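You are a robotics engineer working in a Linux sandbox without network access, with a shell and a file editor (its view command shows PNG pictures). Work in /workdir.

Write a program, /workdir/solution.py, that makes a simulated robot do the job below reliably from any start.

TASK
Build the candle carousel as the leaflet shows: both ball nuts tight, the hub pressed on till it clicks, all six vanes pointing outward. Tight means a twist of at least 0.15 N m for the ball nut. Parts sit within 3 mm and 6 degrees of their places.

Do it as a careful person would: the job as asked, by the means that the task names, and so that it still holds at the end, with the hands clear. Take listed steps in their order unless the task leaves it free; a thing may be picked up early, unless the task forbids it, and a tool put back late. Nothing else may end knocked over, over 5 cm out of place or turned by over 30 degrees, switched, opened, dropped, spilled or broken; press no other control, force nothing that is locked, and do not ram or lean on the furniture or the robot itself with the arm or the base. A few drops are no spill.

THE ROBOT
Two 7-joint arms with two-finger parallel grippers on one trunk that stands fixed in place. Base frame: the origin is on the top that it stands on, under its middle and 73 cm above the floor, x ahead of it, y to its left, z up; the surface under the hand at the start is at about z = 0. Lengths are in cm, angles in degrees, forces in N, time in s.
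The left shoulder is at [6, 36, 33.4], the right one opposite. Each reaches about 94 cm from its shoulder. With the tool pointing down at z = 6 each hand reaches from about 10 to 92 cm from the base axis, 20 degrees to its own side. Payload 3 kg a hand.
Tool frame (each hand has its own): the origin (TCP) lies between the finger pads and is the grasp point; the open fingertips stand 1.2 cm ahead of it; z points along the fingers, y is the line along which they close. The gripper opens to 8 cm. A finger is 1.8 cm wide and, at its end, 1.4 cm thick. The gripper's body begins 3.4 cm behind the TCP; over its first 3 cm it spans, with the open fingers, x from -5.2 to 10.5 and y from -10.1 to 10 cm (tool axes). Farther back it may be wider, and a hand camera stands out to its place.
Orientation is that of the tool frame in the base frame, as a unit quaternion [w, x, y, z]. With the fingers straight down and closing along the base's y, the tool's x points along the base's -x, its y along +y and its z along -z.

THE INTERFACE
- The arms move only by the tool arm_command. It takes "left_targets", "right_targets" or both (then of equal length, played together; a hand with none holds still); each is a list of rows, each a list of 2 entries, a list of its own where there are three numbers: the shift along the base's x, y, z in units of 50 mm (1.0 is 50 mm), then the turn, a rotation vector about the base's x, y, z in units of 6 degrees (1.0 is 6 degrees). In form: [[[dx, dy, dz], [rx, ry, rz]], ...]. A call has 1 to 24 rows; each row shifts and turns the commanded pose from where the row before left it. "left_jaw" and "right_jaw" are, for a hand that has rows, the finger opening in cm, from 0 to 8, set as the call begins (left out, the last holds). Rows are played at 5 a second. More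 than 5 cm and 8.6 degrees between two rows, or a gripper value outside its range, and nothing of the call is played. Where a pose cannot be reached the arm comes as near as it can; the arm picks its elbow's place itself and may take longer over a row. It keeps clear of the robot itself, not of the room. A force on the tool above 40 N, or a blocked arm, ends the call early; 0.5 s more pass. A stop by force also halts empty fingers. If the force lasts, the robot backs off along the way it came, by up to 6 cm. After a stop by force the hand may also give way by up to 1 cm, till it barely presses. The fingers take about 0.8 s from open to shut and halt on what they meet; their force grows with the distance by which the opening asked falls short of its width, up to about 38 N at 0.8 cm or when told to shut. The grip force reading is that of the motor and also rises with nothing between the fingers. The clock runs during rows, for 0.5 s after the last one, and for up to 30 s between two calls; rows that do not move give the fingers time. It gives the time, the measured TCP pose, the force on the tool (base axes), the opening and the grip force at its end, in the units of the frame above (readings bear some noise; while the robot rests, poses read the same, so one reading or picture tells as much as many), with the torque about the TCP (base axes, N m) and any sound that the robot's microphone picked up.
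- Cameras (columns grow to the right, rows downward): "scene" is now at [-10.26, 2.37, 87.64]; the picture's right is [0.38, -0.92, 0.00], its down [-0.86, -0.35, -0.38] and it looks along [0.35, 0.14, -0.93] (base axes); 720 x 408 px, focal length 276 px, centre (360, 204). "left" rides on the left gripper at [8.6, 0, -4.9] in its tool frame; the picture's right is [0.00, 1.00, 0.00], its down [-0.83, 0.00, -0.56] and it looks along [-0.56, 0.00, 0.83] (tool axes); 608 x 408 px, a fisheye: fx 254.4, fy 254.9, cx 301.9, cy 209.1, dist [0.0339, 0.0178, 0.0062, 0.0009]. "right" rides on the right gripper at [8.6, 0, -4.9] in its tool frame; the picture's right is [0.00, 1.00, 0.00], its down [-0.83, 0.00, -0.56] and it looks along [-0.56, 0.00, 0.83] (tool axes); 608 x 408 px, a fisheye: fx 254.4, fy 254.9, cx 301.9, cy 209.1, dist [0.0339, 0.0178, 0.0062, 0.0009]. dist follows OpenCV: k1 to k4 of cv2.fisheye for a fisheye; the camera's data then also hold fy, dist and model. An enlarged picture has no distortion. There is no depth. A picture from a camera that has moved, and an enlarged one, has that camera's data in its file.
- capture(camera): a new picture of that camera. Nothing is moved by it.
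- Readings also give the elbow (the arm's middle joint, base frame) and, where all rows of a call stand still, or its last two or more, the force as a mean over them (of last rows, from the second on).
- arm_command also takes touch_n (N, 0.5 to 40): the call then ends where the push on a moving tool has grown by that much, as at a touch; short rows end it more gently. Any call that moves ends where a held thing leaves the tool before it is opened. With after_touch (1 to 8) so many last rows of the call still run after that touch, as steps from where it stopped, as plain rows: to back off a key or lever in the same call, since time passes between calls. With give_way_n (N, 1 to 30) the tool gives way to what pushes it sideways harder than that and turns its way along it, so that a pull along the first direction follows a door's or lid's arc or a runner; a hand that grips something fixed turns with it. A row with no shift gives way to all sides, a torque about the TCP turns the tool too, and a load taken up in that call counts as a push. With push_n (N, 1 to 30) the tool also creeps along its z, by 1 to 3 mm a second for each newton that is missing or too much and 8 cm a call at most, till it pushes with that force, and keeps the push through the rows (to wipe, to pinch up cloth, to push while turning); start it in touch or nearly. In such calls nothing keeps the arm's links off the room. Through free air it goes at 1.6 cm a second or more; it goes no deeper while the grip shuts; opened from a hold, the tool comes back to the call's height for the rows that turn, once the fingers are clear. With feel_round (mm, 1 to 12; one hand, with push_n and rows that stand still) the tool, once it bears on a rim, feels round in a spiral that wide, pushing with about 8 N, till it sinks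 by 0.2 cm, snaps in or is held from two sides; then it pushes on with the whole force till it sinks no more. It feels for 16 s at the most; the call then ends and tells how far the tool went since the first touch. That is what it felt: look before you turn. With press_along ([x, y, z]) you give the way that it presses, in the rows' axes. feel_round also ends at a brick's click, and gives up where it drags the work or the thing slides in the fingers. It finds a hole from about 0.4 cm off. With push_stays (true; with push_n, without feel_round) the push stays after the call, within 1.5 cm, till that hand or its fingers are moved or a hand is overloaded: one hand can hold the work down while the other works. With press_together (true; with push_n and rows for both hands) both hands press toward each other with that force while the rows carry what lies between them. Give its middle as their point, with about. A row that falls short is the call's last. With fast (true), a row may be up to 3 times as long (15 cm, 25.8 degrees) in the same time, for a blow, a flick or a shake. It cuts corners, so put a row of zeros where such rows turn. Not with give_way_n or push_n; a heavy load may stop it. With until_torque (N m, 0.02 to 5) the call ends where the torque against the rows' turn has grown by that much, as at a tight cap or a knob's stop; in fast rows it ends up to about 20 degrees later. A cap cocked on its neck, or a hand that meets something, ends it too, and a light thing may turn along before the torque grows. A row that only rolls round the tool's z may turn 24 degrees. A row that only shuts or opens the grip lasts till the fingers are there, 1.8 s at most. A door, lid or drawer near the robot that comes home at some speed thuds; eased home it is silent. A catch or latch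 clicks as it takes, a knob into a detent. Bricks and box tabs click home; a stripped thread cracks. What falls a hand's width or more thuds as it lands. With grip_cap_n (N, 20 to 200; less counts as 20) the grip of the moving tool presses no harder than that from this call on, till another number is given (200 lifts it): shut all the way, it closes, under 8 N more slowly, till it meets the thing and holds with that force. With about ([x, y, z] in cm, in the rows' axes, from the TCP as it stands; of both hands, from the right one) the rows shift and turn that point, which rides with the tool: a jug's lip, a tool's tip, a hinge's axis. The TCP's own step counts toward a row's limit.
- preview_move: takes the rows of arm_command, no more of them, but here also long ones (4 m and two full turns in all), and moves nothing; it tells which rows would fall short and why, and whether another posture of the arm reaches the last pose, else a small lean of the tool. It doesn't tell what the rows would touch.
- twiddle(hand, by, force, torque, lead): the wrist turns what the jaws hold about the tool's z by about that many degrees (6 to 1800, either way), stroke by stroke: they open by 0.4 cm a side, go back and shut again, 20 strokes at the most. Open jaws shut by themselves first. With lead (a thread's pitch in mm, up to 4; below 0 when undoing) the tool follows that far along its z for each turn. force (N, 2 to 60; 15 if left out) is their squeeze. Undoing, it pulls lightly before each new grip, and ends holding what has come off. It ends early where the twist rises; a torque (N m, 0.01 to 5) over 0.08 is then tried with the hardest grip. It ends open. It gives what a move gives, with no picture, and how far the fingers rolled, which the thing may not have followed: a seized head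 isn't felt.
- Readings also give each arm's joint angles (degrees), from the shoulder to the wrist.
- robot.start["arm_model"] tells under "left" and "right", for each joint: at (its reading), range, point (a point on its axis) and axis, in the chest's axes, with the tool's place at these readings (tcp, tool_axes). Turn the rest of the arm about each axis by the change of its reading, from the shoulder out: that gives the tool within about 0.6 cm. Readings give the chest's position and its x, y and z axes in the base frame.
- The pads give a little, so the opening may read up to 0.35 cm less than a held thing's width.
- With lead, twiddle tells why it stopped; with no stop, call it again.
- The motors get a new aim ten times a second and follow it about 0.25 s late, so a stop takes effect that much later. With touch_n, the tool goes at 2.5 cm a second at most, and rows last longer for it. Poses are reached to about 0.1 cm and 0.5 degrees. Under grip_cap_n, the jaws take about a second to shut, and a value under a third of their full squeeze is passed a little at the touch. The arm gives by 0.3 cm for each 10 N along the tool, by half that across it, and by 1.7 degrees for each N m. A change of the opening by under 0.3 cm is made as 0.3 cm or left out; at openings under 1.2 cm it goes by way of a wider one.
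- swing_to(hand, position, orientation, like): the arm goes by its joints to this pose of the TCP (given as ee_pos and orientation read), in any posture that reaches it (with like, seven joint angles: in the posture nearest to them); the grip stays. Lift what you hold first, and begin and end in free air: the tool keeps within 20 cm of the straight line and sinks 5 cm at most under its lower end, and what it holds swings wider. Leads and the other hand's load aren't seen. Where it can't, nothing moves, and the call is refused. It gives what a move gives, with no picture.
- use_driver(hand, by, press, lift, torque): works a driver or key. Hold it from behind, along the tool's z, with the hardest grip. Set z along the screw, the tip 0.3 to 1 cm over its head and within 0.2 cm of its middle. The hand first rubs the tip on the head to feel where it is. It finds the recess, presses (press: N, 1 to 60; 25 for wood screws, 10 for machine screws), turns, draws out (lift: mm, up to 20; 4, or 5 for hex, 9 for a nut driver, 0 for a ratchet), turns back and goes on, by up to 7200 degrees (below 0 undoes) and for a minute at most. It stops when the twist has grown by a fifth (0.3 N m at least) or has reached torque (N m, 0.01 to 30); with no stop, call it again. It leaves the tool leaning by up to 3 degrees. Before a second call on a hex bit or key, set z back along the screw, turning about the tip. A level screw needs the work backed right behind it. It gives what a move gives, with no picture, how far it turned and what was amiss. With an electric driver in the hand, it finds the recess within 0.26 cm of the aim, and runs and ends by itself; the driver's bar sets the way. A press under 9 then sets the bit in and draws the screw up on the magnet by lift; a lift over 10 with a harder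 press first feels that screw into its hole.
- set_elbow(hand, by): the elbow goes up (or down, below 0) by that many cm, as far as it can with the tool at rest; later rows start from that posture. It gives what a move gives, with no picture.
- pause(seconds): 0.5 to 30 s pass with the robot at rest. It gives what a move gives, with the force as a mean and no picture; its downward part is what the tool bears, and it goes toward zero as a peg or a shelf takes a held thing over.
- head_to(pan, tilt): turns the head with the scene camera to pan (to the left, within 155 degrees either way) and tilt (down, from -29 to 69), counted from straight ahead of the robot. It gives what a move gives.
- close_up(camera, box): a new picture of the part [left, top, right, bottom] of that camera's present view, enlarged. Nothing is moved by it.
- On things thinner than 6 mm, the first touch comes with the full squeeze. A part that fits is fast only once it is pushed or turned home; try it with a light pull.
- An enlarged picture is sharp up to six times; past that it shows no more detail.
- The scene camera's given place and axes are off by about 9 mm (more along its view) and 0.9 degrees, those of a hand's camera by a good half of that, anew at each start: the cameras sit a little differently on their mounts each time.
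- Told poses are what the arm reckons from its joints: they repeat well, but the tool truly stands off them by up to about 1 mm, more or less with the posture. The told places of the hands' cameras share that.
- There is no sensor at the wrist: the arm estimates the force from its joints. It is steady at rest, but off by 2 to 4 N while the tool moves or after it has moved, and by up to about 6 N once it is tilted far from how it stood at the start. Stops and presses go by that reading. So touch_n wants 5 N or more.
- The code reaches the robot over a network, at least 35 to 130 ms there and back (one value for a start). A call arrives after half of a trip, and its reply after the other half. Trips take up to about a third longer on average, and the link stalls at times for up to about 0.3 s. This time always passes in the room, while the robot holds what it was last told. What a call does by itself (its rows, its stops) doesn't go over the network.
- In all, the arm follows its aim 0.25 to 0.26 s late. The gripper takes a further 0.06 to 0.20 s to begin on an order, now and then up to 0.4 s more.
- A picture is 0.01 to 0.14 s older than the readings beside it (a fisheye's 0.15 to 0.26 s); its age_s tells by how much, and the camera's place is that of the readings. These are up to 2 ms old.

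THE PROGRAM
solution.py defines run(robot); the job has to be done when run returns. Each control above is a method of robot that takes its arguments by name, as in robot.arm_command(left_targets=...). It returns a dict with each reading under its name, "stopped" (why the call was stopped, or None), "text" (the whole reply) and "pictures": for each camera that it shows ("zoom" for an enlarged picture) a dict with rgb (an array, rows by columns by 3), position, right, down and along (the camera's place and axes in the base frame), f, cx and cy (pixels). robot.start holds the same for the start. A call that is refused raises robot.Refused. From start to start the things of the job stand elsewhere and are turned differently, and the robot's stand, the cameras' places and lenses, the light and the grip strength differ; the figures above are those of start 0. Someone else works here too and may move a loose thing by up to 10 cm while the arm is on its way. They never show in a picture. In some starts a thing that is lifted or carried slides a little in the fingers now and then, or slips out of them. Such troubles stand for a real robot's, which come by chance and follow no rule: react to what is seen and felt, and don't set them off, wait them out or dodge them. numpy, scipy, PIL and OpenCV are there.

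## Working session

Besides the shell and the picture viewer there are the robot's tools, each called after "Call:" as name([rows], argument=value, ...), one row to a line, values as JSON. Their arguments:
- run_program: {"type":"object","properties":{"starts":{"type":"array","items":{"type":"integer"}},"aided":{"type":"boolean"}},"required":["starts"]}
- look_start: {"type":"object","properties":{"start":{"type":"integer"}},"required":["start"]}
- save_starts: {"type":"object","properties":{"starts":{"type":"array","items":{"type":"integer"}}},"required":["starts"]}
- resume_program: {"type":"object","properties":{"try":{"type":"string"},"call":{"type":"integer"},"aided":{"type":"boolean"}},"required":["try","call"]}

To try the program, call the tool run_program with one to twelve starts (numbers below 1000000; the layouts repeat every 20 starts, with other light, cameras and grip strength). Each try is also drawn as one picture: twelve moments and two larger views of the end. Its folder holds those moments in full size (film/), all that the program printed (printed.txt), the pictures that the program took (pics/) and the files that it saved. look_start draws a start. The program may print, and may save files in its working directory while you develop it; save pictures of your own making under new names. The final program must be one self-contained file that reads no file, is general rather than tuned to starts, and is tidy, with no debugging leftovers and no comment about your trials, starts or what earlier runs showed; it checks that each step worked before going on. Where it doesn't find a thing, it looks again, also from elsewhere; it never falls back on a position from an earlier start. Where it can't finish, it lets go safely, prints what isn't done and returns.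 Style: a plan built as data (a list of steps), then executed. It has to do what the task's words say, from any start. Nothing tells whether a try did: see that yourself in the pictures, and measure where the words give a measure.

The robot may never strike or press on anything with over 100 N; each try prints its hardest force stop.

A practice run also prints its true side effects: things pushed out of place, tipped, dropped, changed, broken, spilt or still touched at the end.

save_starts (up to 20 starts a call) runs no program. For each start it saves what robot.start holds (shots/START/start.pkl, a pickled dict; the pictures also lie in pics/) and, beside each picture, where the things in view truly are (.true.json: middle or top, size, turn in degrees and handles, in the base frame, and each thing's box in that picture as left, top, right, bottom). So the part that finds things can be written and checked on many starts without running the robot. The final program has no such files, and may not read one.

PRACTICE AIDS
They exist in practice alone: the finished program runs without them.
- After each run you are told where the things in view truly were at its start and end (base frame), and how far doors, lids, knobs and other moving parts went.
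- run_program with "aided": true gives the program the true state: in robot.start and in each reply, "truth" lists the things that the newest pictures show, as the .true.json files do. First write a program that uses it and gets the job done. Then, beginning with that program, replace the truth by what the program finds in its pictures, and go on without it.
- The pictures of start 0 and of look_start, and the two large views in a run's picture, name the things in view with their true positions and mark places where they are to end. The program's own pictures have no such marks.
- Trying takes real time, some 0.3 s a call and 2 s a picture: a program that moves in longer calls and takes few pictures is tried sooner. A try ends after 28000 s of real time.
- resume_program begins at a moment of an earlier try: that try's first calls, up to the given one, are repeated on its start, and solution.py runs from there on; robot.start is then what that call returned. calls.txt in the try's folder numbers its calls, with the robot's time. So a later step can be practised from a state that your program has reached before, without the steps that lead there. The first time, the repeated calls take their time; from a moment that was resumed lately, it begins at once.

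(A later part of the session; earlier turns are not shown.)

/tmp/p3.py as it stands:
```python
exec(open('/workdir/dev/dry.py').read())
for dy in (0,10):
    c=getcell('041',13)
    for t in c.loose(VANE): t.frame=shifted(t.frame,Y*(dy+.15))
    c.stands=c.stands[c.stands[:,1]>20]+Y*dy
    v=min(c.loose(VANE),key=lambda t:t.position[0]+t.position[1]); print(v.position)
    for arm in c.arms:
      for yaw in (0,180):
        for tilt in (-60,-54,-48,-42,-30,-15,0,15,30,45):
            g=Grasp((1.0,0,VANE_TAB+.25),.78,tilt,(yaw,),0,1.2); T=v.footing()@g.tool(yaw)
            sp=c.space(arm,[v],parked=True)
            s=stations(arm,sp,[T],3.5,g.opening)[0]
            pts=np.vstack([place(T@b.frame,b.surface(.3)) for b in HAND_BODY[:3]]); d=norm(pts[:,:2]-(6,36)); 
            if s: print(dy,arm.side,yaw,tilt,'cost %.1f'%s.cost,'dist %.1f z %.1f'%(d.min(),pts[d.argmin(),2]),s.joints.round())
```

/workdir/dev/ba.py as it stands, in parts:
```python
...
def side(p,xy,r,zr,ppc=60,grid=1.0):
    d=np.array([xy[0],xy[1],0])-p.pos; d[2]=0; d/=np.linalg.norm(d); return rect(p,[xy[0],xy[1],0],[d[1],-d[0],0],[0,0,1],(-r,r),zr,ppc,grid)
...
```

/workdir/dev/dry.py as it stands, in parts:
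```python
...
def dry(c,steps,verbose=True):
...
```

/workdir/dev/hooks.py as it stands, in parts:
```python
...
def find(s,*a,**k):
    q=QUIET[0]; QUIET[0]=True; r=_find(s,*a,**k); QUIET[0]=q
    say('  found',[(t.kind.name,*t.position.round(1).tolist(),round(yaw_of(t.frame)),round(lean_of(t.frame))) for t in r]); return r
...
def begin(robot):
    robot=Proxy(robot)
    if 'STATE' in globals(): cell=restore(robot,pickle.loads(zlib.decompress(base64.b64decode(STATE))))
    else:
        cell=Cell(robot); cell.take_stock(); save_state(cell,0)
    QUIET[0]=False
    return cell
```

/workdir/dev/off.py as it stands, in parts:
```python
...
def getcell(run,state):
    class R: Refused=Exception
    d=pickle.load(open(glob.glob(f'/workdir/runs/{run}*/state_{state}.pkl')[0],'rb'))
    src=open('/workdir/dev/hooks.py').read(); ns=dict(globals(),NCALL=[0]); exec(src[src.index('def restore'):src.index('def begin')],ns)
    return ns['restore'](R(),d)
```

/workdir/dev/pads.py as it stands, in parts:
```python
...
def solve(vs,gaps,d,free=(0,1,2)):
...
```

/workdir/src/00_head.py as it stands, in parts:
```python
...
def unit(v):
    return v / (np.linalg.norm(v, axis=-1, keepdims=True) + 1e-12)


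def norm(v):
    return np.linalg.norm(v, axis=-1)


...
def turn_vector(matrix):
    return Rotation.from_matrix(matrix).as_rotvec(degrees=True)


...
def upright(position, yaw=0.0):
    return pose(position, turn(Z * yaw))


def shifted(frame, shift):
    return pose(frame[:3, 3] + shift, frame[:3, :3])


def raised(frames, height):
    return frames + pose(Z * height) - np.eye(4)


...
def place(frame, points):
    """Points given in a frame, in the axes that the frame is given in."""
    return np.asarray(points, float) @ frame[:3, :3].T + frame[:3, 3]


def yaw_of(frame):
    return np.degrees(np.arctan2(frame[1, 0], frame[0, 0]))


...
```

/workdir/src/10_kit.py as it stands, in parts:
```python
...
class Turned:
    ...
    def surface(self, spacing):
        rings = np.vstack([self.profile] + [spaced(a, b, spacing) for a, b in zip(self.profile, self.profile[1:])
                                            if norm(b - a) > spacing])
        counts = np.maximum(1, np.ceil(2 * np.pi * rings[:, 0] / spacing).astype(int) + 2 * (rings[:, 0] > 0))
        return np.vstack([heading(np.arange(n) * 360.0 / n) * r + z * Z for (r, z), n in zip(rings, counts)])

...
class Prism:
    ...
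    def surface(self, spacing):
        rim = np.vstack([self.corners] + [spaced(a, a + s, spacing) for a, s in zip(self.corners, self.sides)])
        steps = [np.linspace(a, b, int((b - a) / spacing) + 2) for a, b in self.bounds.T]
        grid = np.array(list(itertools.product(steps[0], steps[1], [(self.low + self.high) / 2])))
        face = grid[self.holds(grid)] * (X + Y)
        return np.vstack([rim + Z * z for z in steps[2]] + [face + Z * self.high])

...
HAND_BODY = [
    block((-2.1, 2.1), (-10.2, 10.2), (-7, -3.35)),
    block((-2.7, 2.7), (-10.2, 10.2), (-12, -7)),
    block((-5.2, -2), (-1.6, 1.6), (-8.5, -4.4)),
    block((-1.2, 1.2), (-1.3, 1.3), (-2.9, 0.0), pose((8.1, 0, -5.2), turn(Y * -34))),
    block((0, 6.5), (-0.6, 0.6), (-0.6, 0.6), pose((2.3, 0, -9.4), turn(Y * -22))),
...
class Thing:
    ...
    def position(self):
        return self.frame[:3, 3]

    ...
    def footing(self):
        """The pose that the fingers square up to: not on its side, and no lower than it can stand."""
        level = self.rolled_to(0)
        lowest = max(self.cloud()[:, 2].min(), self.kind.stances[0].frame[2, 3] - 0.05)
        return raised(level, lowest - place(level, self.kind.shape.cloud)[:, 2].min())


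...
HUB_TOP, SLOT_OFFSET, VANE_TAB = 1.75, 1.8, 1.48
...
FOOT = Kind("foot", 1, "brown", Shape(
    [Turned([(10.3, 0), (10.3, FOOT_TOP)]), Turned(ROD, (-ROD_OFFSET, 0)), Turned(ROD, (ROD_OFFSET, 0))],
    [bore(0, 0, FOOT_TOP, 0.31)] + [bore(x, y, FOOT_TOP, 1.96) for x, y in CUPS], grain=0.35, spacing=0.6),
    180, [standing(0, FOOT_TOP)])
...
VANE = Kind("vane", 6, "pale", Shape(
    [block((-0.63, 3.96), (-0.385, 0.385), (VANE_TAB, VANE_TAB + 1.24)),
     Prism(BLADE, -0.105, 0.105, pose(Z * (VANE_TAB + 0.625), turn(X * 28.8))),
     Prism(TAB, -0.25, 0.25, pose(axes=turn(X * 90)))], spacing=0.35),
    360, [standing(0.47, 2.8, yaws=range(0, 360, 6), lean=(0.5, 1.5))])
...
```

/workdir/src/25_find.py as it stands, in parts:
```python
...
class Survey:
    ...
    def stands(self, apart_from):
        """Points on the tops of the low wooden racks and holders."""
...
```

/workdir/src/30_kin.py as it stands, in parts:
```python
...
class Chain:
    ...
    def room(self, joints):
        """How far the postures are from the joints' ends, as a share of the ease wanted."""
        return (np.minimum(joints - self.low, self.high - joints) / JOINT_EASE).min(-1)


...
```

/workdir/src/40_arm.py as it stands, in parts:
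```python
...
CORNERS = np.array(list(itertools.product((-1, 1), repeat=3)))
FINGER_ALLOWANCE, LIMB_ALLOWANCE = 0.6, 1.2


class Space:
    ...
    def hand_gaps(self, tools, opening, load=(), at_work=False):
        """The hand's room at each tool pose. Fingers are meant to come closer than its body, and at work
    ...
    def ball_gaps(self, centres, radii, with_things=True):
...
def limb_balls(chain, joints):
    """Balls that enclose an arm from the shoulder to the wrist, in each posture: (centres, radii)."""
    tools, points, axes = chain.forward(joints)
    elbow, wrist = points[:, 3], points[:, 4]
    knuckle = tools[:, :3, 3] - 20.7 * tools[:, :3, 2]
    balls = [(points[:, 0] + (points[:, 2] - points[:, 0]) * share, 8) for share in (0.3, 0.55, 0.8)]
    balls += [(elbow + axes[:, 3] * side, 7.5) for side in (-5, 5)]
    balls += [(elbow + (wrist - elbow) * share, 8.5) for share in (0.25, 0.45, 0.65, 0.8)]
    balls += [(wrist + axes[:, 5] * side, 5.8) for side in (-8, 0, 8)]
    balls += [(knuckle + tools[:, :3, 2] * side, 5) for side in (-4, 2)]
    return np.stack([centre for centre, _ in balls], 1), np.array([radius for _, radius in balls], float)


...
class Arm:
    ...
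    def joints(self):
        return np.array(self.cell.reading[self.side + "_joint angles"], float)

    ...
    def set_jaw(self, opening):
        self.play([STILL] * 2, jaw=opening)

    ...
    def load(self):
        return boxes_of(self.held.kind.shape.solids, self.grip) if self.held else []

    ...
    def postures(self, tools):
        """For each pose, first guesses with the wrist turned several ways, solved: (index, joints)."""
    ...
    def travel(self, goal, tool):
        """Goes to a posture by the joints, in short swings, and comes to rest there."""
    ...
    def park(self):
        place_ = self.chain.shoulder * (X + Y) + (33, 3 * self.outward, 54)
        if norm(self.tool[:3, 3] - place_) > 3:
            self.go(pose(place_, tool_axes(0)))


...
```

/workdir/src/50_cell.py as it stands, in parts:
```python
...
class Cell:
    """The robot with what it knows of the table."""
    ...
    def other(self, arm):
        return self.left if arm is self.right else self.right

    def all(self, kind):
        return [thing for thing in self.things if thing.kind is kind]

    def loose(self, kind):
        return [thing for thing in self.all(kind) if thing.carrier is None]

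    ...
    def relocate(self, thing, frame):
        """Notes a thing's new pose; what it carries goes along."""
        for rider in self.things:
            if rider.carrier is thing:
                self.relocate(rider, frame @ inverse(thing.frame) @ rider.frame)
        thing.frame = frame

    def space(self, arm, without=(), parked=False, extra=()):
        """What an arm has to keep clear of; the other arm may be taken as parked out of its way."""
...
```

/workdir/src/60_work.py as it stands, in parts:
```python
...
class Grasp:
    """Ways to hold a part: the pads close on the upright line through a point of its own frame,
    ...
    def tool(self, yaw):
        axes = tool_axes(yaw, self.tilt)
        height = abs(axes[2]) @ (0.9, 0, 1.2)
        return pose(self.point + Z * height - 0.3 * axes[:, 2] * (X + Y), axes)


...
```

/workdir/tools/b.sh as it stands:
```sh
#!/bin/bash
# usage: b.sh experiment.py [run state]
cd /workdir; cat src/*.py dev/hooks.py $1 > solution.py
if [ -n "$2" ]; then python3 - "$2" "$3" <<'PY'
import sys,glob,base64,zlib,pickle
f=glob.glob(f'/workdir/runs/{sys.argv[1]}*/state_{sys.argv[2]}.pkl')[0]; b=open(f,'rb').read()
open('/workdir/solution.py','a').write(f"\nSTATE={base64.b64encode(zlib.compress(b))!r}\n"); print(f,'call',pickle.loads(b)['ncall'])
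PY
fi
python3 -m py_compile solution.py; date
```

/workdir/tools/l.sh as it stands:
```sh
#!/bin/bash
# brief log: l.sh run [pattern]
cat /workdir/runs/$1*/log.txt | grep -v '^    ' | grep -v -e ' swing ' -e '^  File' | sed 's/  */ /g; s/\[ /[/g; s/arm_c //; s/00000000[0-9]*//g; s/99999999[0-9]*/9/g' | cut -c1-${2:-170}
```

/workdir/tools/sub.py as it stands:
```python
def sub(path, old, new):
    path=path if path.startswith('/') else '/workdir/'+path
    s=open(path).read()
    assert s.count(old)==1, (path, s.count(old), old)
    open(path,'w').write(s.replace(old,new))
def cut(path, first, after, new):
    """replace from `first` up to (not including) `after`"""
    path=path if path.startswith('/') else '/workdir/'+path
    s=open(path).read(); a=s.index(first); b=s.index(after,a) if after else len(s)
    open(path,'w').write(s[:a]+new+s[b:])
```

```bash
cd /workdir && sed -i "s/getcell('041',13)/getcell('041',18)/" /tmp/p3.py && python3 /tmp/p3.py; tools/l.sh 044 220 | head -30
```

```text
[24.49 29.93  0.42]
0 left 180 0 cost 2.4 dist 9.4 z 15.3 [  49.    9.  -38.  162. -152.  -12. -106.]
[24.49 39.93  0.42]
10 left 180 -54 cost 2.1 dist 9.5 z 7.3 [-43.   6.   3. 169.  48.  57.   5.]
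RSS 99
WAY vane [24.49 29.78 0.42] left tilt 0 yaws 90 -10 cost 5.61 2.04 1.06 [49. 9. -38. 162. -152. -12. -105.] [53. -22. -0. 157. 0. 45. 43.] cpu 17.61
 #816 l 2 {'left_jaw': 1.98} t 1252.4 [32.61 2.7 23.81] F [-0.3 -0.7 -0.9] g 2.02 
 REFUSED swing_to it found no way there; nothing moved [49. 9. -38. 162. -152. -12. -105.] [80.5, 15.5, -77.2, 145.5, -150.6, -20.1, -109.3]
 REFUSED swing_to it found no way there; nothing moved [49. 9. -38. 162. -152. -12. -105.] [69.7, 13.6, -63.9, 154.8, -144.7, -16.4, -115.0]
 REFUSED swing_to it found no way there; nothing moved [49. 9. -38. 162. -152. -12. -105.] [59.4, 11.3, -50.4, 158.3, -149.2, -14.1, -108.9]
 REFUSED swing_to it found no way there; nothing moved [49. 9. -38. 162. -152. -12. -105.] [56.5, 10.3, -47.5, 160.8, -147.4, -13.0, -111.6]
STATE r1 call 823 real 462
 #825 l 2 {'left_jaw': 2.02} t 1281.0 [26.24 28.9 7.15] F [2.2 -0.1 -0.1] g 2.02 
 #826 preview left hand would fall short: row 1 (row 1: the arm would meet the robot's body; short by 8.5 cm and 0.0 degrees; no clear posture reaches the last pose from here; it does with the tool turned by [0.0, -15.0,
 #827 preview left hand would fall short: row 1 (row 1: the arm would meet the robot's body; short by 2.2 cm and 0.0 degrees; another posture of the arm reaches the last pose)
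 #829 l 3 t 1282.6 [26.25 28.81 11.61] F [0.1 0. -0.4] g 2.02 
 found [('vane', 24.5, 30.0, 0.5, -90, 0)]
WAY vane [24.46 29.99 0.48] left tilt 0 yaws 90 -10 cost 5.84 2.27 1.06 [51. 9. -40. 162. -152. -12. -105.] [53. -22. -0. 157. 0. 45. 43.] cpu 12.44
 #839 l 2 {'left_jaw': 1.98} t 1311.8 [23.95 30.92 35.42] F [-0.5 -1.1 1.1] g 2.02 
 REFUSED swing_to it found no way there; nothing moved [51. 9. -40. 162. -152. -12. -105.] [97.7, 16.2, -87.7, 151.4, -154.5, -19.5, -99.8]
 REFUSED swing_to it found no way there; nothing moved [51. 9. -40. 162. -152. -12. -105.] [77.9, 13.6, -68.6, 157.7, -148.1, -15.9, -108.9]
 REFUSED swing_to it found no way there; nothing moved [51. 9. -40. 162. -152. -12. -105.] [69.9, 12.5, -61.1, 160.8, -144.2, -14.6, -114.3]
 REFUSED swing_to it found no way there; nothing moved [51. 9. -40. 162. -152. -12. -105.] [66.4, 11.7, -57.9, 162.4, -142.5, -14.0, -117.0]
STATE r2 call 847 real 543
 #849 l 2 {'left_jaw': 2.02} t 1337.5 [25.42 29.1 7.07] F [0. -0.6 0.1] g 2.02 
 #850 preview left hand would fall short: row 1 (row 1: the arm would meet the robot's body; short by 9.6 cm and 0.0 degrees; no clear posture reaches the last pose from here; it does with the tool turned by [0.0, 15.0, 
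 #851 preview left hand would fall short: row 1 (row 1: the arm would meet the robot's body; short by 3.5 cm and 0.0 degrees; another posture of the arm reaches the last pose)
 #853 l 3 t 1339.1 [25.37 29.07 11.56] F [0.3 0.2 -0.9] g 2.02 
 found [('vane', 24.5, 30.0, 0.5, -90, 0)]
WAY vane [24.46 29.98 0.47] left tilt 0 yaws 90 -10 cost 5.82 2.25 1.06 [52. 9. -40. 162. -152. -12. -105.] [53. -22. -0. 157. 0. 45. 43.] cpu 11.4
 #863 l 2 {'left_jaw': 1.98} t 1366.8 [23.87 31.17 35.36] F [-0.2 -1.6 1.1] g 2.02 
 REFUSED swing_to it found no way there; nothing moved [52. 9. -40. 162. -152. -12. -105.] [97.9, 16.3, -88.0, 151.5, -153.6, -19.6, -100.9]
 REFUSED swing_to it found no way there; nothing moved [52. 9. -40. 162. -152. -12. -105.] [78.9, 13.9, -69.6, 157.7, -147.7, -16.3, -109.4]
 REFUSED swing_to it found no way there; nothing moved [52. 9. -40. 162. -152. -12. -105.] [70.4, 12.9, -61.6, 160.9, -143.6, -14.8, -115.2]
```

```bash
cd /workdir && cat > /tmp/p4.py <<'E'
exec(open('/workdir/dev/dry.py').read())
c=getcell('015_start3',0)
print([(a.chain.low,a.chain.high) for a in c.arms][0])
for dy in (0,10):
    V=upright((24.5,29.97+dy,.47),-90)
    for arm in c.arms:
      for yaw,tilts in (((0,(-36,-30,-20)),(180,(15,25))) if dy==0 else ((180,(-60,-54,-48,-42)),(0,(20,30)))):
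        for tilt in tilts:
            g=Grasp((0.6 if dy else 1.2,0,VANE_TAB+.25),.78,tilt,(yaw,),0,1.2); T=V@g.tool(yaw)
            pts=np.vstack([place(T@b.frame,b.surface(.3)) for b in HAND_BODY[:3]]); d=norm(pts[:,:2]-(6,36)); 
            low=np.vstack([place(T@b.frame,b.surface(.3)) for b in HAND_BODY])[:,2].min()
            J=arm.postures(T[None])[1]; J=J[arm.chain.room(J)>.1] if len(J) else J
            U=[]
            for j in J:
                if all(abs(j-u).max()>25 for u in U): U.append(j)
            print(dy,arm.side[0],yaw,tilt,'d %.1f low %.1f'%(d.min(),low),*[u.round().astype(int).tolist() for u in U])
E
python3 /tmp/p4.py
```

```text
(array([-164.,  -99., -164.,    6., -164.,  -33., -209.]), array([164.,  99., 164., 174., 164., 179., 119.]))
0 l 0 -36 d 11.3 low 4.2 [66, 8, -29, 171, -48, 34, -7]
0 l 0 -30 d 11.0 low 4.9 [38, 5, -8, 173, -57, 30, -4]
0 l 0 -20 d 10.5 low 6.0
0 l 180 15 d 10.3 low 5.6 [76, 28, -48, 155, -150, -15, -89] [54, 23, -8, 155, 151, -15, -15]
0 l 180 25 d 10.8 low 3.9 [90, 40, -53, 151, -149, -23, -80] [60, 29, -9, 150, 152, -23, -10]
0 r 0 -36 d 11.3 low 4.2 [54, 48, 17, 116, -14, -15, -194] [47, 52, 36, 111, 46, -16, 104]
0 r 0 -30 d 11.0 low 4.9 [56, 46, 16, 114, -11, -7, -194] [67, 45, 14, 108, 59, -2, 105]
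0 r 0 -20 d 10.5 low 6.0 [61, 44, 12, 110, -7, 8, -194] [105, 50, -31, 104, 70, 25, 114]
0 r 180 15 d 10.3 low 5.6 [71, 43, 4, 107, 7, 15, -24]
0 r 180 25 d 10.8 low 3.9 [64, 44, 11, 112, 14, 1, -33]
10 l 180 -60 d 9.9 low 1.3 [-71, 22, 24, 163, 39, 52, 5]
10 l 180 -54 d 9.7 low 2.0 [-69, 18, 26, 166, 43, 47, 5] [-44, 16, 4, 165, 50, 52, 0]
10 l 180 -48 d 9.5 low 2.8 [-66, 14, 28, 169, 48, 42, 4] [-41, 12, 5, 168, 54, 47, 0]
10 l 180 -42 d 9.3 low 3.5 [-62, 10, 29, 172, 54, 38, 4] [-37, 9, 6, 171, 58, 41, 1] [-68, 42, 15, 146, -153, -32, -171]
10 l 0 20 d 8.7 low 4.8 [-60, 26, 17, 157, -150, -14, 16] [-81, 33, 58, 159, 140, -15, 104]
10 l 0 30 d 9.0 low 3.1 [-64, 33, 16, 152, -151, -22, 11]
10 r 180 -60 d 9.9 low 1.3
10 r 180 -54 d 9.7 low 2.0
10 r 180 -48 d 9.5 low 2.8
10 r 180 -42 d 9.3 low 3.5
10 r 0 20 d 8.7 low 4.8
10 r 0 30 d 9.0 low 3.1
```

```bash
cd /workdir && cat > /tmp/x1.py <<'E'
def run(robot):
    cell=begin(robot); cell.stands=cell.stands[:0]
    for t in cell.all(VANE): cell.things.remove(t)
    C=[(10,'left',180,-54,1.0,[-44,16,4,165,50,52,0]),(10,'left',180,-48,1.0,[-41,12,5,168,54,47,0]),(10,'left',180,-42,1.0,[-37,9,6,171,58,41,1]),
       (10,'left',180,-54,1.0,[-69,18,26,166,43,47,5]),(10,'left',180,-48,0.4,[-66,14,28,169,48,42,4]),(10,'left',180,-42,0.4,[-68,42,15,146,-153,-32,-171]),
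       (10,'left',0,30,0.4,[-64,33,16,152,-151,-22,11]),
       (0,'left',0,-36,1.2,[66,8,-29,171,-48,34,-7]),(0,'left',180,15,1.2,[54,23,-8,155,151,-15,-15]),(0,'left',180,15,1.2,[76,28,-48,155,-150,-15,-89]),
       (0,'right',0,-30,1.2,[56,46,16,114,-11,-7,-194]),(0,'right',0,-20,1.2,[61,44,12,110,-7,8,-194]),(0,'right',180,15,1.2,[71,43,4,107,7,15,-24]),(0,'right',180,0,1.2,[71,43,4,107,7,15,-24])]
    for dy,side,yaw,tilt,x,j in C:
        arm=getattr(cell,side)
        T=upright((24.5,29.97+dy,.47),-90)@Grasp((x,0,VANE_TAB+.25),.78,tilt).tool(yaw); A=raised(T,3.5)
        jj,ok=arm.chain.solve(A[None],np.array(j,float),20)
        try:
            cell.other(arm).park(); arm.set_jaw(2)
            arm.travel(jj[0],A); r='swung'
        except Failed as e: r=str(e)
        rows=lambda G:[[((G[:3,3]-arm.tool[:3,3])/5).tolist(),(turn_vector(G[:3,:3]@arm.tool[:3,:3].T)/6).tolist()]]
        p=[robot.preview_move(**{side+'_targets':rows(G)})['text'][:130] for G in (T,shifted(T,-X*.4),shifted(T,-X*.8))]
        print(dy,side,yaw,tilt,x,r,arm.joints.round().astype(int).tolist(),'off %.1f'%norm(arm.tool[:3,3]-A[:3,3]),[q[q.find('(row'):][7:60] if 'fall short' in q else 'ok' for q in p])
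        try: arm.park()
        except Failed as e: print('park',e)
E
tools/b.sh /tmp/x1.py 015_start3 0; ls runs | tail -30 | tr '\n' ' '
```

```text
/workdir/runs/015_start3/state_0.pkl call 43
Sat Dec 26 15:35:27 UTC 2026
015_start4 016_start3 017_start3 018_start3 019_start4 020_start3 021_start3 022_start3 023_start3 024_start3 025_start3 026_start3 027_start3 028_start3 029_start3 030_start3 031_start3 032_start3 033_start3 034_start3 035_start3 036_start3 037_start3 038_start3 039_start3 040_start3 041_start3 042_start0 043_start0 044_start3 
```

Call:
resume_program(try="015_start3", call=43)

```text
start 3: the program ran to its end; ended at 259 s after 158 calls; force stops 0; side effects: none; picture: runs/045_start3/film.png
truly, at the start (base frame, cm): carousel foot middle [31.6, 5.5, 7.4], turned -97.0 degrees; tall tealight middle [21.9, -10.1, 1.0], turned -84.0 degrees; tall tealight middle [15.1, -13.7, 1.0], turned -111.0 degrees; tall tealight middle [17.4, -22.4, 1.0], turned -119.0 degrees; tall tealight middle [22.1, -30.4, 1.0], turned -79.0 degrees; turntable with spindle middle [42.5, -13.0, 9.3], turned -90.0 degrees; turned tree middle [39.0, -22.7, 3.5], turned -90.0 degrees; turned pillar middle [33.6, -10.8, 5.3], turned -100.0 degrees; turned tree middle [39.0, -28.3, 3.5], turned -90.0 degrees; turned pillar middle [28.9, -15.9, 5.3], turned -77.0 degrees; cross beam middle [42.0, 30.3, 0.5], turned -82.0 degrees; wooden vane middle [24.5, 39.9, 1.9], turned -90.0 degrees; wooden vane middle [29.7, 39.9, 1.9], turned -90.0 degrees; wooden vane middle [34.9, 39.9, 1.9], turned -90.0 degrees; wooden vane middle [24.5, 25.9, 1.9], turned -90.0 degrees; wooden vane middle [29.7, 25.9, 1.9], turned -90.0 degrees
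truly, at the end (base frame, cm): carousel foot middle [31.6, 5.5, 7.4], turned -97.0 degrees; tall tealight middle [21.9, -10.1, 1.0], turned -84.0 degrees; tall tealight middle [15.1, -13.7, 1.0], turned -111.0 degrees; tall tealight middle [17.4, -22.4, 1.0], turned -119.0 degrees; tall tealight middle [22.1, -30.4, 1.0], turned -79.0 degrees; turntable with spindle middle [42.5, -13.0, 9.3], turned -90.0 degrees; turned tree middle [39.0, -22.7, 3.5], turned -90.0 degrees; turned pillar middle [33.6, -10.8, 5.3], turned -100.0 degrees; turned tree middle [39.0, -28.3, 3.5], turned -90.0 degrees; turned pillar middle [28.9, -15.9, 5.3], turned -77.0 degrees; cross beam middle [42.0, 30.3, 0.5], turned -82.0 degrees; wooden vane middle [24.5, 39.9, 1.9], turned -90.0 degrees; wooden vane middle [29.7, 39.9, 1.9], turned -90.0 degrees; wooden vane middle [34.9, 39.9, 1.9], turned -90.0 degrees; wooden vane middle [24.5, 25.9, 1.9], turned -90.0 degrees; wooden vane middle [29.7, 25.9, 1.9], turned -90.0 degrees
10 left 180 -54 1.0 swung [-42, 6, 2, 169, 48, 57, 5] off 0.0 ['ok', 'ok', 'ok']
10 left 180 -48 1.0 swung [-37, 2, 1, 172, 50, 52, 6] off 0.0 ['ok', 'ok', " the arm would meet the robot's body; short by 1.0 cm"]
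10 left 180 -42 1.0 swung [-108, -9, 80, 174, 60, 54, 3] off 0.0 ['ok', ' joint 4 at its end (1 is at the shoulder); short by ', " the arm would meet the robot's body; short by 2.8 cm"]
10 left 180 -54 1.0 swung [-63, 6, 22, 169, 45, 55, 6] off 0.0 ['ok', 'ok', 'ok']
10 left 180 -48 0.4 swung [-59, 2, 22, 172, 48, 52, 7] off 0.1 ['ok', 'ok', 'ok']
10 left 180 -42 0.4 swung [-100, -5, 69, 174, 55, 51, 6] off 0.0 ['ok', 'ok', " the arm would meet the robot's body; short by 0.9 cm"]
10 left 0 30 0.4 the left arm refuses to swing there [-55, 21, 8, 156, -138, -24, 4] off 3.3 ['ok', " the arm would meet the robot's body; short by 0.7 cm", " the arm would meet the robot's body; short by 1.3 cm"]
0 left 0 -36 1.2 swung [62, -4, -26, 174, -46, 44, -10] off 0.0 ['ok', 'ok', 'ok']
0 left 180 15 1.2 swung [42, 15, 3, 158, 148, -22, -13] off 0.0 ['ok', 'ok', " the arm would meet the robot's body; short by 0.5 cm"]
0 left 180 15 1.2 swung [92, 26, -64, 157, -152, -21, -88] off 0.0 ['ok', 'ok', " the arm would meet the robot's body; short by 0.5 cm"]
0 right 0 -30 1.2 swung [54, 41, 18, 116, -17, -4, -188] off 0.0 ['ok', 'ok', 'ok']
0 right 0 -20 1.2 swung [60, 39, 13, 112, -8, 11, -194] off 0.1 ['ok', 'ok', 'ok']
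0 right 180 15 1.2 swung [70, 39, 4, 109, 5, 18, -22] off 0.1 ['ok', 'ok', 'ok']
0 right 180 0 1.2 the right arm refuses to swing there [71, 37, -2, 99, 3, 44, -17] off 7.2 [" the arm would meet the robot's body; short by 0.3 cm", " the arm would meet the robot's body; short by 0.9 cm", " the arm would meet the robot's body; short by 1.4 cm"]
```

```bash
cd /workdir && cat > /tmp/p5.py <<'E'
exec(open('/workdir/dev/dry.py').read())
for foot in ((31.6,5.5),(28,8),(37,8)):
  c=getcell('041',13)
  f=c.all(FOOT)[0]; c.relocate(f,upright((*foot,0),yaw_of(f.frame)))
  v=min(c.loose(VANE),key=lambda t:t.position[0]+t.position[1]); v.frame=upright((24.5,29.97,.47),-90)
  for arm in c.arms:
      sp=c.space(arm,[v],parked=True)
      for yaw,tilt in ((0,-36),(0,-30),(0,-20),(0,-12),(180,15)):
            g=Grasp((1.2,0,VANE_TAB+.25),.78,tilt,(yaw,),0,1.2); T=v.footing()@g.tool(yaw)
            J=arm.postures(T[None])[1]
            if not len(J): continue
            H,ok=arm.chain.solve(raised(np.array([T]*len(J)),3.5),J,20)
            G=[]
            for j,h in zip(J,H):
                ce,r=limb_balls(arm.chain,j); g_=np.array([sp.ball_gaps(ce[:,k:k+1],r[k:k+1])[0] for k in range(len(r))])
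                G.append('%.1f@%d r%.1f'%(g_.min(),g_.argmin(),min(arm.chain.room(j),arm.chain.room(h))))
            print(foot,arm.side[0],yaw,tilt,'hand %.1f'%sp.hand_gaps(T[None],2,at_work=True)[0],G)
E
python3 /tmp/p5.py; for i in 1 2 3 4 5 9 10 13 15 16 17 19 0 6 7 8 11 12 14 18; do python3 - $i <<'E'
import sys,glob,json
f=glob.glob(f'/workdir/shots/{sys.argv[1]}/**/*scene.true.json',recursive=True)[0]; d=json.load(open(f)); d=d if isinstance(d,list) else d.get('things',d)
print(sys.argv[1],[ (t['middle'][:2]) for t in d if 'foot' in t['name']],end='; ')
E
done
```

```text
(31.6, 5.5) l 0 -36 hand 2.0 ['3.5@13 r0.1', '3.5@13 r0.1', '3.5@13 r0.1']
(31.6, 5.5) l 0 -30 hand 2.4 ['4.7@13 r0.1', '4.7@13 r0.1']
(31.6, 5.5) l 180 15 hand 2.0 ['0.0@11 r0.9', '1.2@9 r0.9']
(31.6, 5.5) r 0 -36 hand 1.4 ['-5.0@9 r1.0', '1.3@11 r1.0', '-5.0@9 r1.0']
(31.6, 5.5) r 0 -30 hand 1.1 ['-4.3@9 r1.0', '-0.6@11 r0.9', '-4.3@9 r1.0']
(31.6, 5.5) r 0 -20 hand 0.6 ['-2.1@9 r1.0', '-5.3@4 r0.2', '-2.1@9 r1.0']
(31.6, 5.5) r 0 -12 hand 0.6 ['0.3@9 r1.0', '0.3@9 r0.9']
(31.6, 5.5) r 180 15 hand 0.6 ['-0.6@9 r3.7', '-0.6@9 r3.7', '-0.4@9 r3.7']
(28, 8) l 0 -36 hand -1.0 ['-0.2@13 r0.1', '-0.2@13 r0.1', '-0.2@13 r0.1']
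(28, 8) l 0 -30 hand -0.1 ['1.1@13 r0.1', '1.1@13 r0.1']
(28, 8) l 180 15 hand 2.0 ['1.0@11 r0.9', '-0.7@10 r0.9']
(28, 8) r 0 -36 hand -1.0 ['-4.7@9 r1.0', '-0.2@13 r1.0', '-4.7@9 r1.0']
(28, 8) r 0 -30 hand -0.1 ['-4.9@9 r1.0', '-0.6@11 r0.9', '-4.9@9 r1.0']
(28, 8) r 0 -20 hand 0.6 ['-4.3@9 r1.0', '-5.3@4 r0.2', '-4.3@9 r1.0']
(28, 8) r 0 -12 hand 0.6 ['-1.3@9 r1.0', '-1.4@9 r0.9']
(28, 8) r 180 15 hand 0.6 ['-3.4@9 r3.7', '-3.0@9 r3.7', '-3.6@9 r3.7']
(37, 8) l 0 -36 hand 2.0 ['13.8@13 r0.1', '13.8@13 r0.1', '13.8@13 r0.1']
(37, 8) l 0 -30 hand 2.4 ['14.9@13 r0.1', '14.9@13 r0.1']
(37, 8) l 180 15 hand 2.0 ['0.4@11 r0.9', '0.9@9 r0.9']
(37, 8) r 0 -36 hand 1.4 ['-0.7@9 r1.0', '1.3@11 r1.0', '-0.7@9 r1.0']
(37, 8) r 0 -30 hand 1.1 ['-1.4@9 r1.0', '-0.6@11 r0.9', '-1.4@9 r1.0']
(37, 8) r 0 -20 hand 0.6 ['-0.6@9 r1.0', '-5.3@4 r0.2', '-0.6@9 r1.0']
(37, 8) r 0 -12 hand 0.6 ['1.3@9 r1.0', '1.3@9 r0.9']
(37, 8) r 180 15 hand 0.6 ['1.4@9 r3.7', '0.8@9 r3.7', '2.1@11 r3.7']Traceback (most recent call last):
  File "<stdin>", line 3, in <module>
KeyError: 'middle'
Traceback (most recent call last):
  File "<stdin>", line 3, in <module>
KeyError: 'middle'
Traceback (most recent call last):
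  File "<stdin>", line 3, in <module>
KeyError: 'middle'
Traceback (most recent call last):
  File "<stdin>", line 3, in <module>
KeyError: 'middle'
Traceback (most recent call last):
  File "<stdin>", line 3, in <module>
KeyError: 'middle'
Traceback (most recent call last):
  File "<stdin>", line 3, in <module>
KeyError: 'middle'
Traceback (most recent call last):
  File "<stdin>", line 3, in <module>
KeyError: 'middle'
Traceback (most recent call last):
  File "<stdin>", line 3, in <module>
KeyError: 'middle'
Traceback (most recent call last):
  File "<stdin>", line 3, in <module>
KeyError: 'middle'
Traceback (most recent call last):
  File "<stdin>", line 3, in <module>
KeyError: 'middle'
Traceback (most recent call last):
  File "<stdin>", line 3, in <module>
KeyError: 'middle'
Traceback (most recent call last):
  File "<stdin>", line 3, in <module>
KeyError: 'middle'
Traceback (most recent call last):
  File "<stdin>", line 3, in <module>
KeyError: 'middle'
Traceback (most recent call last):
  File "<stdin>", line 3, in <module>
KeyError: 'middle'
Traceback (most recent call last):
  File "<stdin>", line 3, in <module>
KeyError: 'middle'
Traceback (most recent call last):
  File "<stdin>", line 3, in <module>
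KeyError: 'middle'
Traceback (most recent call last):
  File "<stdin>", line 3, in <module>
KeyError: 'middle'
Traceback (most recent call last):
  File "<stdin>", line 3, in <module>
KeyError: 'middle'
Traceback (most recent call last):
  File "<stdin>", line 3, in <module>
KeyError: 'middle'
Traceback (most recent call last):
  File "<stdin>", line 3, in <module>
KeyError: 'middle'
```

```bash
cd /workdir && python3 - <<'E'
import glob,json
for i in (1,2,3,4,5,9,10,13,15,16,17,19,0,6,7,8,11,12,14,18):
    f=glob.glob(f'/workdir/shots/{i}/**/*scene.true.json',recursive=True)[0]; d=json.load(open(f))
    if i==1: print(d[0] if isinstance(d,list) else list(d)[:5])
    d=d if isinstance(d,list) else d.get('things',d)
    print(i,[[v for k,v in t.items() if 'middle' in k or 'turn' in k] for t in d if 'foot' in t['name']])
E
python3 - <<'E'
import pickle,glob,numpy as np
np.set_printoptions(precision=1,suppress=True)
s=pickle.load(open(glob.glob('/workdir/shots/0/**/start.pkl',recursive=True)[0],'rb'))
m=s['arm_model']['left']
for p,a,t in zip(m['point'],m['axis'],m['at']): print(np.array(p),np.array(a),t)
print(m['tcp'])
E
```

```text
['time_s', 'things']
1 [[]]
2 [[]]
3 [[]]
4 [[]]
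5 [[]]
9 [[]]
10 [[]]
13 [[]]
15 [[]]
16 [[]]
17 [[]]
19 [[]]
0 [[]]
6 [[]]
7 [[]]
8 [[]]
11 [[]]
12 [[]]
14 [[]]
18 [[]]
[ 6. 36.  0.] [ 0.  0. -1.] -16.23
[ 6. 36.  0.] [-0.3  1.   0. ] -14.3
[-1.5 33.8 30.6] [ 0.2  0.1 -1. ] 1.7
[ 6.2 35.8 32.7] [-0.3  1.   0. ] 144.85
[39.6 44.6 14. ] [-0.7 -0.2  0.7] 0.67
[39.6 44.6 14. ] [-0.3  1.  -0. ] 49.47
[48.1 46.9  3.3] [0. 0. 1.] -14.73
[48.14, 46.89, -6.74]
```

```bash
cd /workdir && ls runs/044_start3/film | head -20; ls runs/045_start3/film
```

```text
00_930s.png
01_979s.png
02_1032s.png
03_1089s.png
04_1147s.png
05_1209s.png
06_1273s.png
07_1342s.png
08_1421s.png
09_1497s.png
10_1579s.png
11_1580s.png
00_0s.png
01_17s.png
02_35s.png
03_54s.png
04_71s.png
05_89s.png
06_114s.png
07_136s.png
08_161s.png
09_192s.png
10_230s.png
11_259s.png
```

```bash
cd /workdir && python3 - <<'E'
import glob,json
for i in (1,2,3,4,5,9,10,13,15,16,17,19,0,6,7,8,11,12,14,18):
    f=glob.glob(f'/workdir/shots/{i}/**/*scene.true.json',recursive=True)[0]; d=json.load(open(f))['things']
    t=[t for t in d if 'foot' in t['name']][0]
    if i==1: print(t)
    print(i,[v for k,v in t.items() if k not in('name',) and 'box' not in k and 'size' not in k],end='; ')
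E
```

```text
{'name': 'carousel foot', 'centre': [33.8, 7.9, 7.4], 'size': [20.5, 20.5, 14.7], 'yaw': -90.0, 'tilt': 0, 'foot_top_z': [0.0, 14.7], 'box': [315, 187, 375, 243]}
1 [[33.8, 7.9, 7.4], -90.0, 0, [0.0, 14.7]]; 2 [[28.0, 7.2, 7.4], -88.0, 0, [0.0, 14.7]]; 3 [[31.6, 5.5, 7.4], -97.0, 0, [0.0, 14.7]]; 4 [[29.2, 5.4, 7.4], -104.0, 0, [0.0, 14.7]]; 5 [[29.8, 5.8, 7.4], -83.0, 0, [0.0, 14.7]]; 9 [[33.0, 6.5, 7.4], -107.0, 0, [0.0, 14.7]]; 10 [[30.9, 6.0, 7.4], -78.0, 0, [0.0, 14.7]]; 13 [[36.7, 7.6, 7.4], -94.0, 0, [0.0, 14.7]]; 15 [[31.1, 5.3, 7.4], -102.0, 0, [0.0, 14.7]]; 16 [[28.7, 6.2, 7.4], -95.0, 0, [0.0, 14.7]]; 17 [[36.4, 6.5, 7.4], -88.0, 0, [0.0, 14.7]]; 19 [[36.8, 5.1, 7.4], -99.0, 0, [0.0, 14.7]]; 0 [[33.6, 14.2, 7.4], -93.0, 0, [0.0, 14.7]]; 6 [[34.2, 16.8, 7.4], -105.0, 0, [0.0, 14.7]]; 7 [[29.6, 14.1, 7.4], -93.0, 0, [0.0, 14.7]]; 8 [[34.4, 18.0, 7.4], -86.0, 0, [0.0, 14.7]]; 11 [[36.4, 16.1, 7.4], -88.0, 0, [0.0, 14.7]]; 12 [[33.0, 16.7, 7.4], -79.0, 0, [0.0, 14.7]]; 14 [[34.9, 14.1, 7.4], -93.0, 0, [0.0, 14.7]]; 18 [[33.3, 13.9, 7.4], -90.0, 0, [0.0, 14.7]]; 
```

View /workdir/runs/045_start3/film.png

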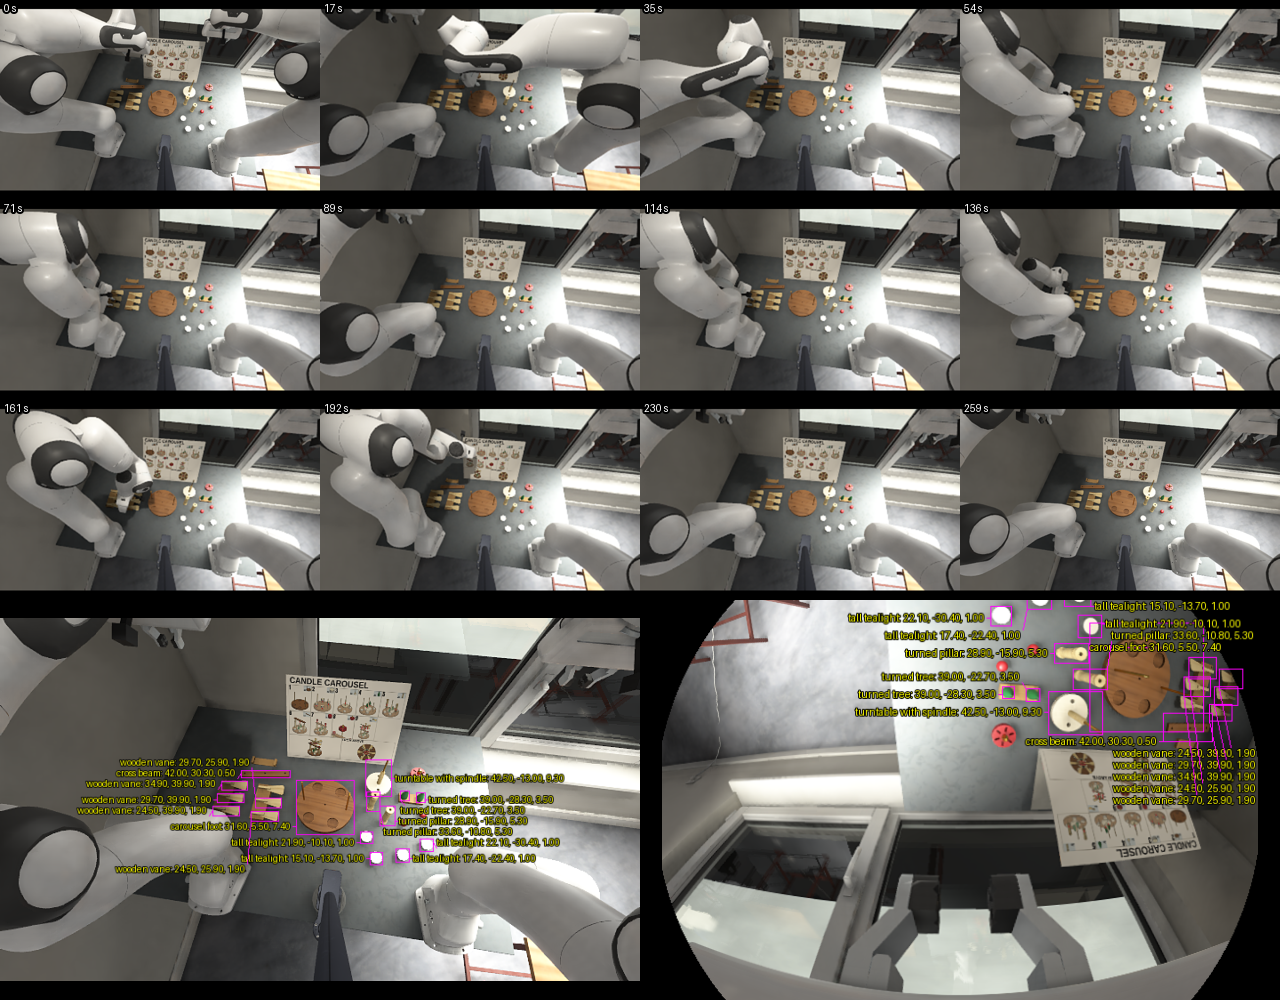

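```bash
cd /workdir && python3 - <<'E'
import sys; sys.path.insert(0,'tools')
from sub import sub,cut
cut('src/40_arm.py','    balls = [(points[:, 0] + (points[:, 2]','    return np.stack([centre',
'''    balls = [(points[:, 0] + (points[:, 2] - points[:, 0]) * share, 8) for share in (0.3, 0.55, 0.8)]
    balls += [(elbow + axes[:, 3] * side, 7.5) for side in (-5, 5)]
    balls += [(wrist + axes[:, 4] * back + axes[:, 5] * aside, radius) for back, aside, radius in FOREARM]
    balls += [(knuckle + tools[:, :3, 2] * side, 5) for side in (-4, 2)]
''')
sub('src/40_arm.py','FINGER_ALLOWANCE, LIMB_ALLOWANCE = 0.6, 1.2\n','FINGER_ALLOWANCE, LIMB_ALLOWANCE = 0.6, 1.2\nFOREARM = [(33, 0, 7.5), (27, 0, 7), (21, 1.5, 7), (15, 4.5, 7), (8, 7, 6.5), (0, 8, 6.2), (0, 0, 6.2)]\n')
E
cat > /tmp/p6.py <<'E'
exec(open('/workdir/dev/dry.py').read())
out=[]
for n in (0,5,9,14):
    s=pickle.load(open(glob.glob(f'/workdir/shots/{n}/**/start.pkl',recursive=True)[0],'rb'))
    class R: start=s
    c=Cell(R); p=s['pictures']['scene']; img=np.ascontiguousarray(p['rgb']).copy()
    A=np.array([p['right'],p['down'],p['along']])
    for a in c.arms:
        ce,r=limb_balls(a.chain,a.joints)
        for q,rr in zip(ce[0],r):
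            l=A@(q-p['position'])
            if l[2]>5:
                u=l[:2]/l[2]*p['f']+(p['cx'],p['cy']); d=unit(l); e1=unit(np.cross(d,Z*1.+X*.1)); e2=np.cross(d,e1)
                ring=l+rr*(np.cos(np.arange(0,6.3,.1))[:,None]*e1+np.sin(np.arange(0,6.3,.1))[:,None]*e2)
                cv2.polylines(img,[(ring[:,:2]/ring[:,2:]*p['f']+(p['cx'],p['cy'])).astype(np.int32)],True,(255,0,0),1)
    out.append(img)
cv2.imwrite('/tmp/a.png',np.vstack([np.hstack(out[:2]),np.hstack(out[2:])])[...,::-1])
E
python3 /tmp/p6.py
```

```text
(no output)
```

View /tmp/a.png

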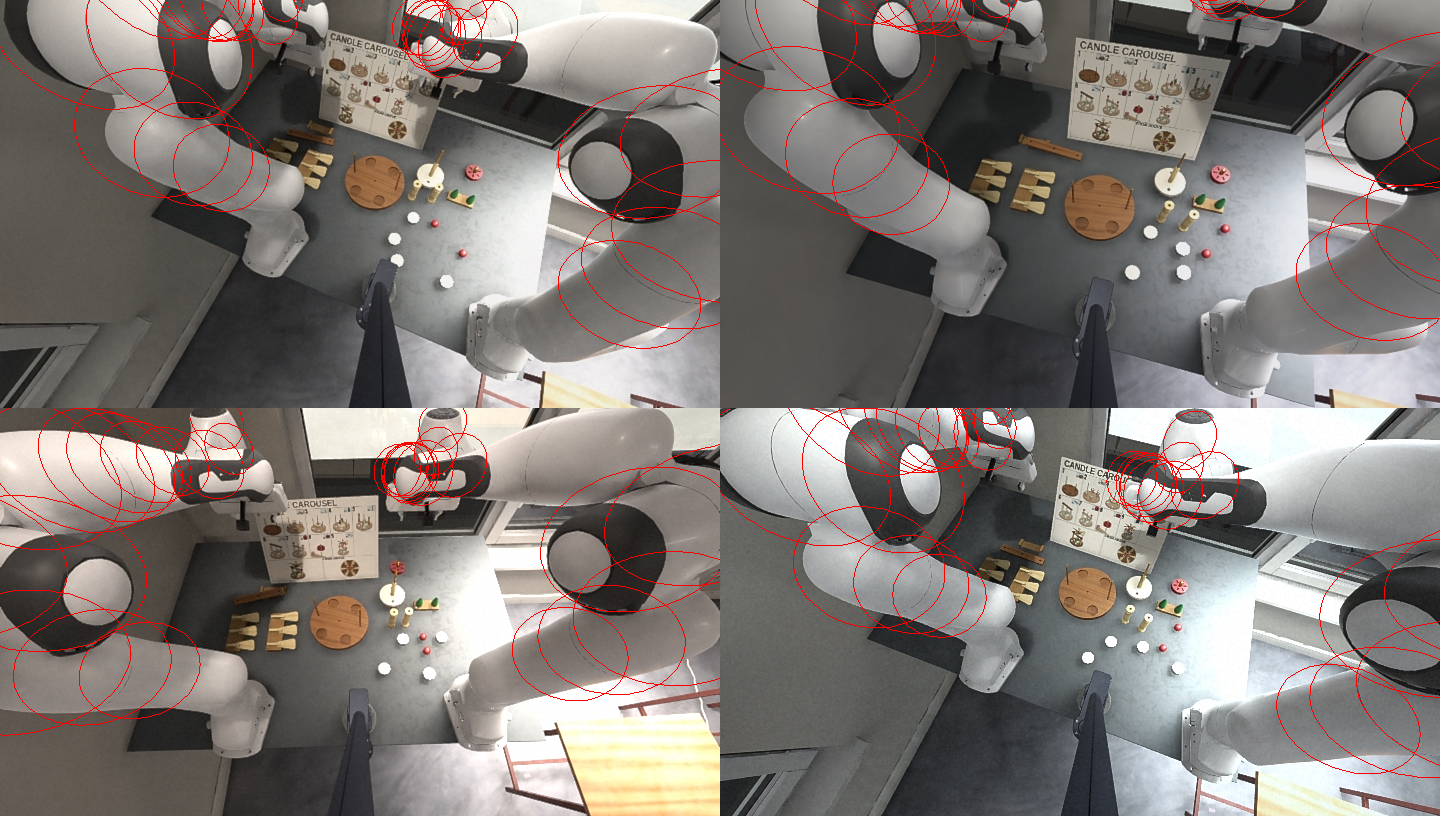

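```bash
cd /workdir && python3 - <<'E'
import pickle,glob,numpy as np,cv2
np.set_printoptions(precision=1,suppress=True)
s=pickle.load(open(glob.glob('/workdir/shots/0/**/start.pkl',recursive=True)[0],'rb'))
m=s['arm_model']['right']
for p,a,t in zip(m['point'],m['axis'],m['at']): print(np.array(p),np.array(a),t)
fs=['runs/045_start3/film/08_161s.png','runs/045_start3/film/09_192s.png','runs/044_start3/film/06_1273s.png','runs/045_start3/film/07_136s.png']
I=[cv2.imread(f) for f in fs]; print(I[0].shape)
I=[cv2.resize(i[:300,:440],None,fx=1.4,fy=1.4) for i in I]
cv2.imwrite('/tmp/a.png',np.vstack([np.hstack(I[:2]),np.hstack(I[2:])]))
E
```

```text
[  6. -36.   0.] [0. 0. 1.] 34.61
[  6. -36.   0.] [-0.6  0.8  0. ] 21.18
[ 15.4 -29.5  29.5] [0.3 0.2 0.9] 4.69
[ 21.3 -24.6  26.5] [-0.6  0.8  0. ] 99.65
[50.  -0.9 13.9] [ 0.7  0.6 -0.5] -1.98
[50.  -0.9 13.9] [-0.6  0.8 -0. ] 59.25
[56.8  4.7  3.2] [ 0. -0. -1.] 40.02
(400, 640, 3)
```

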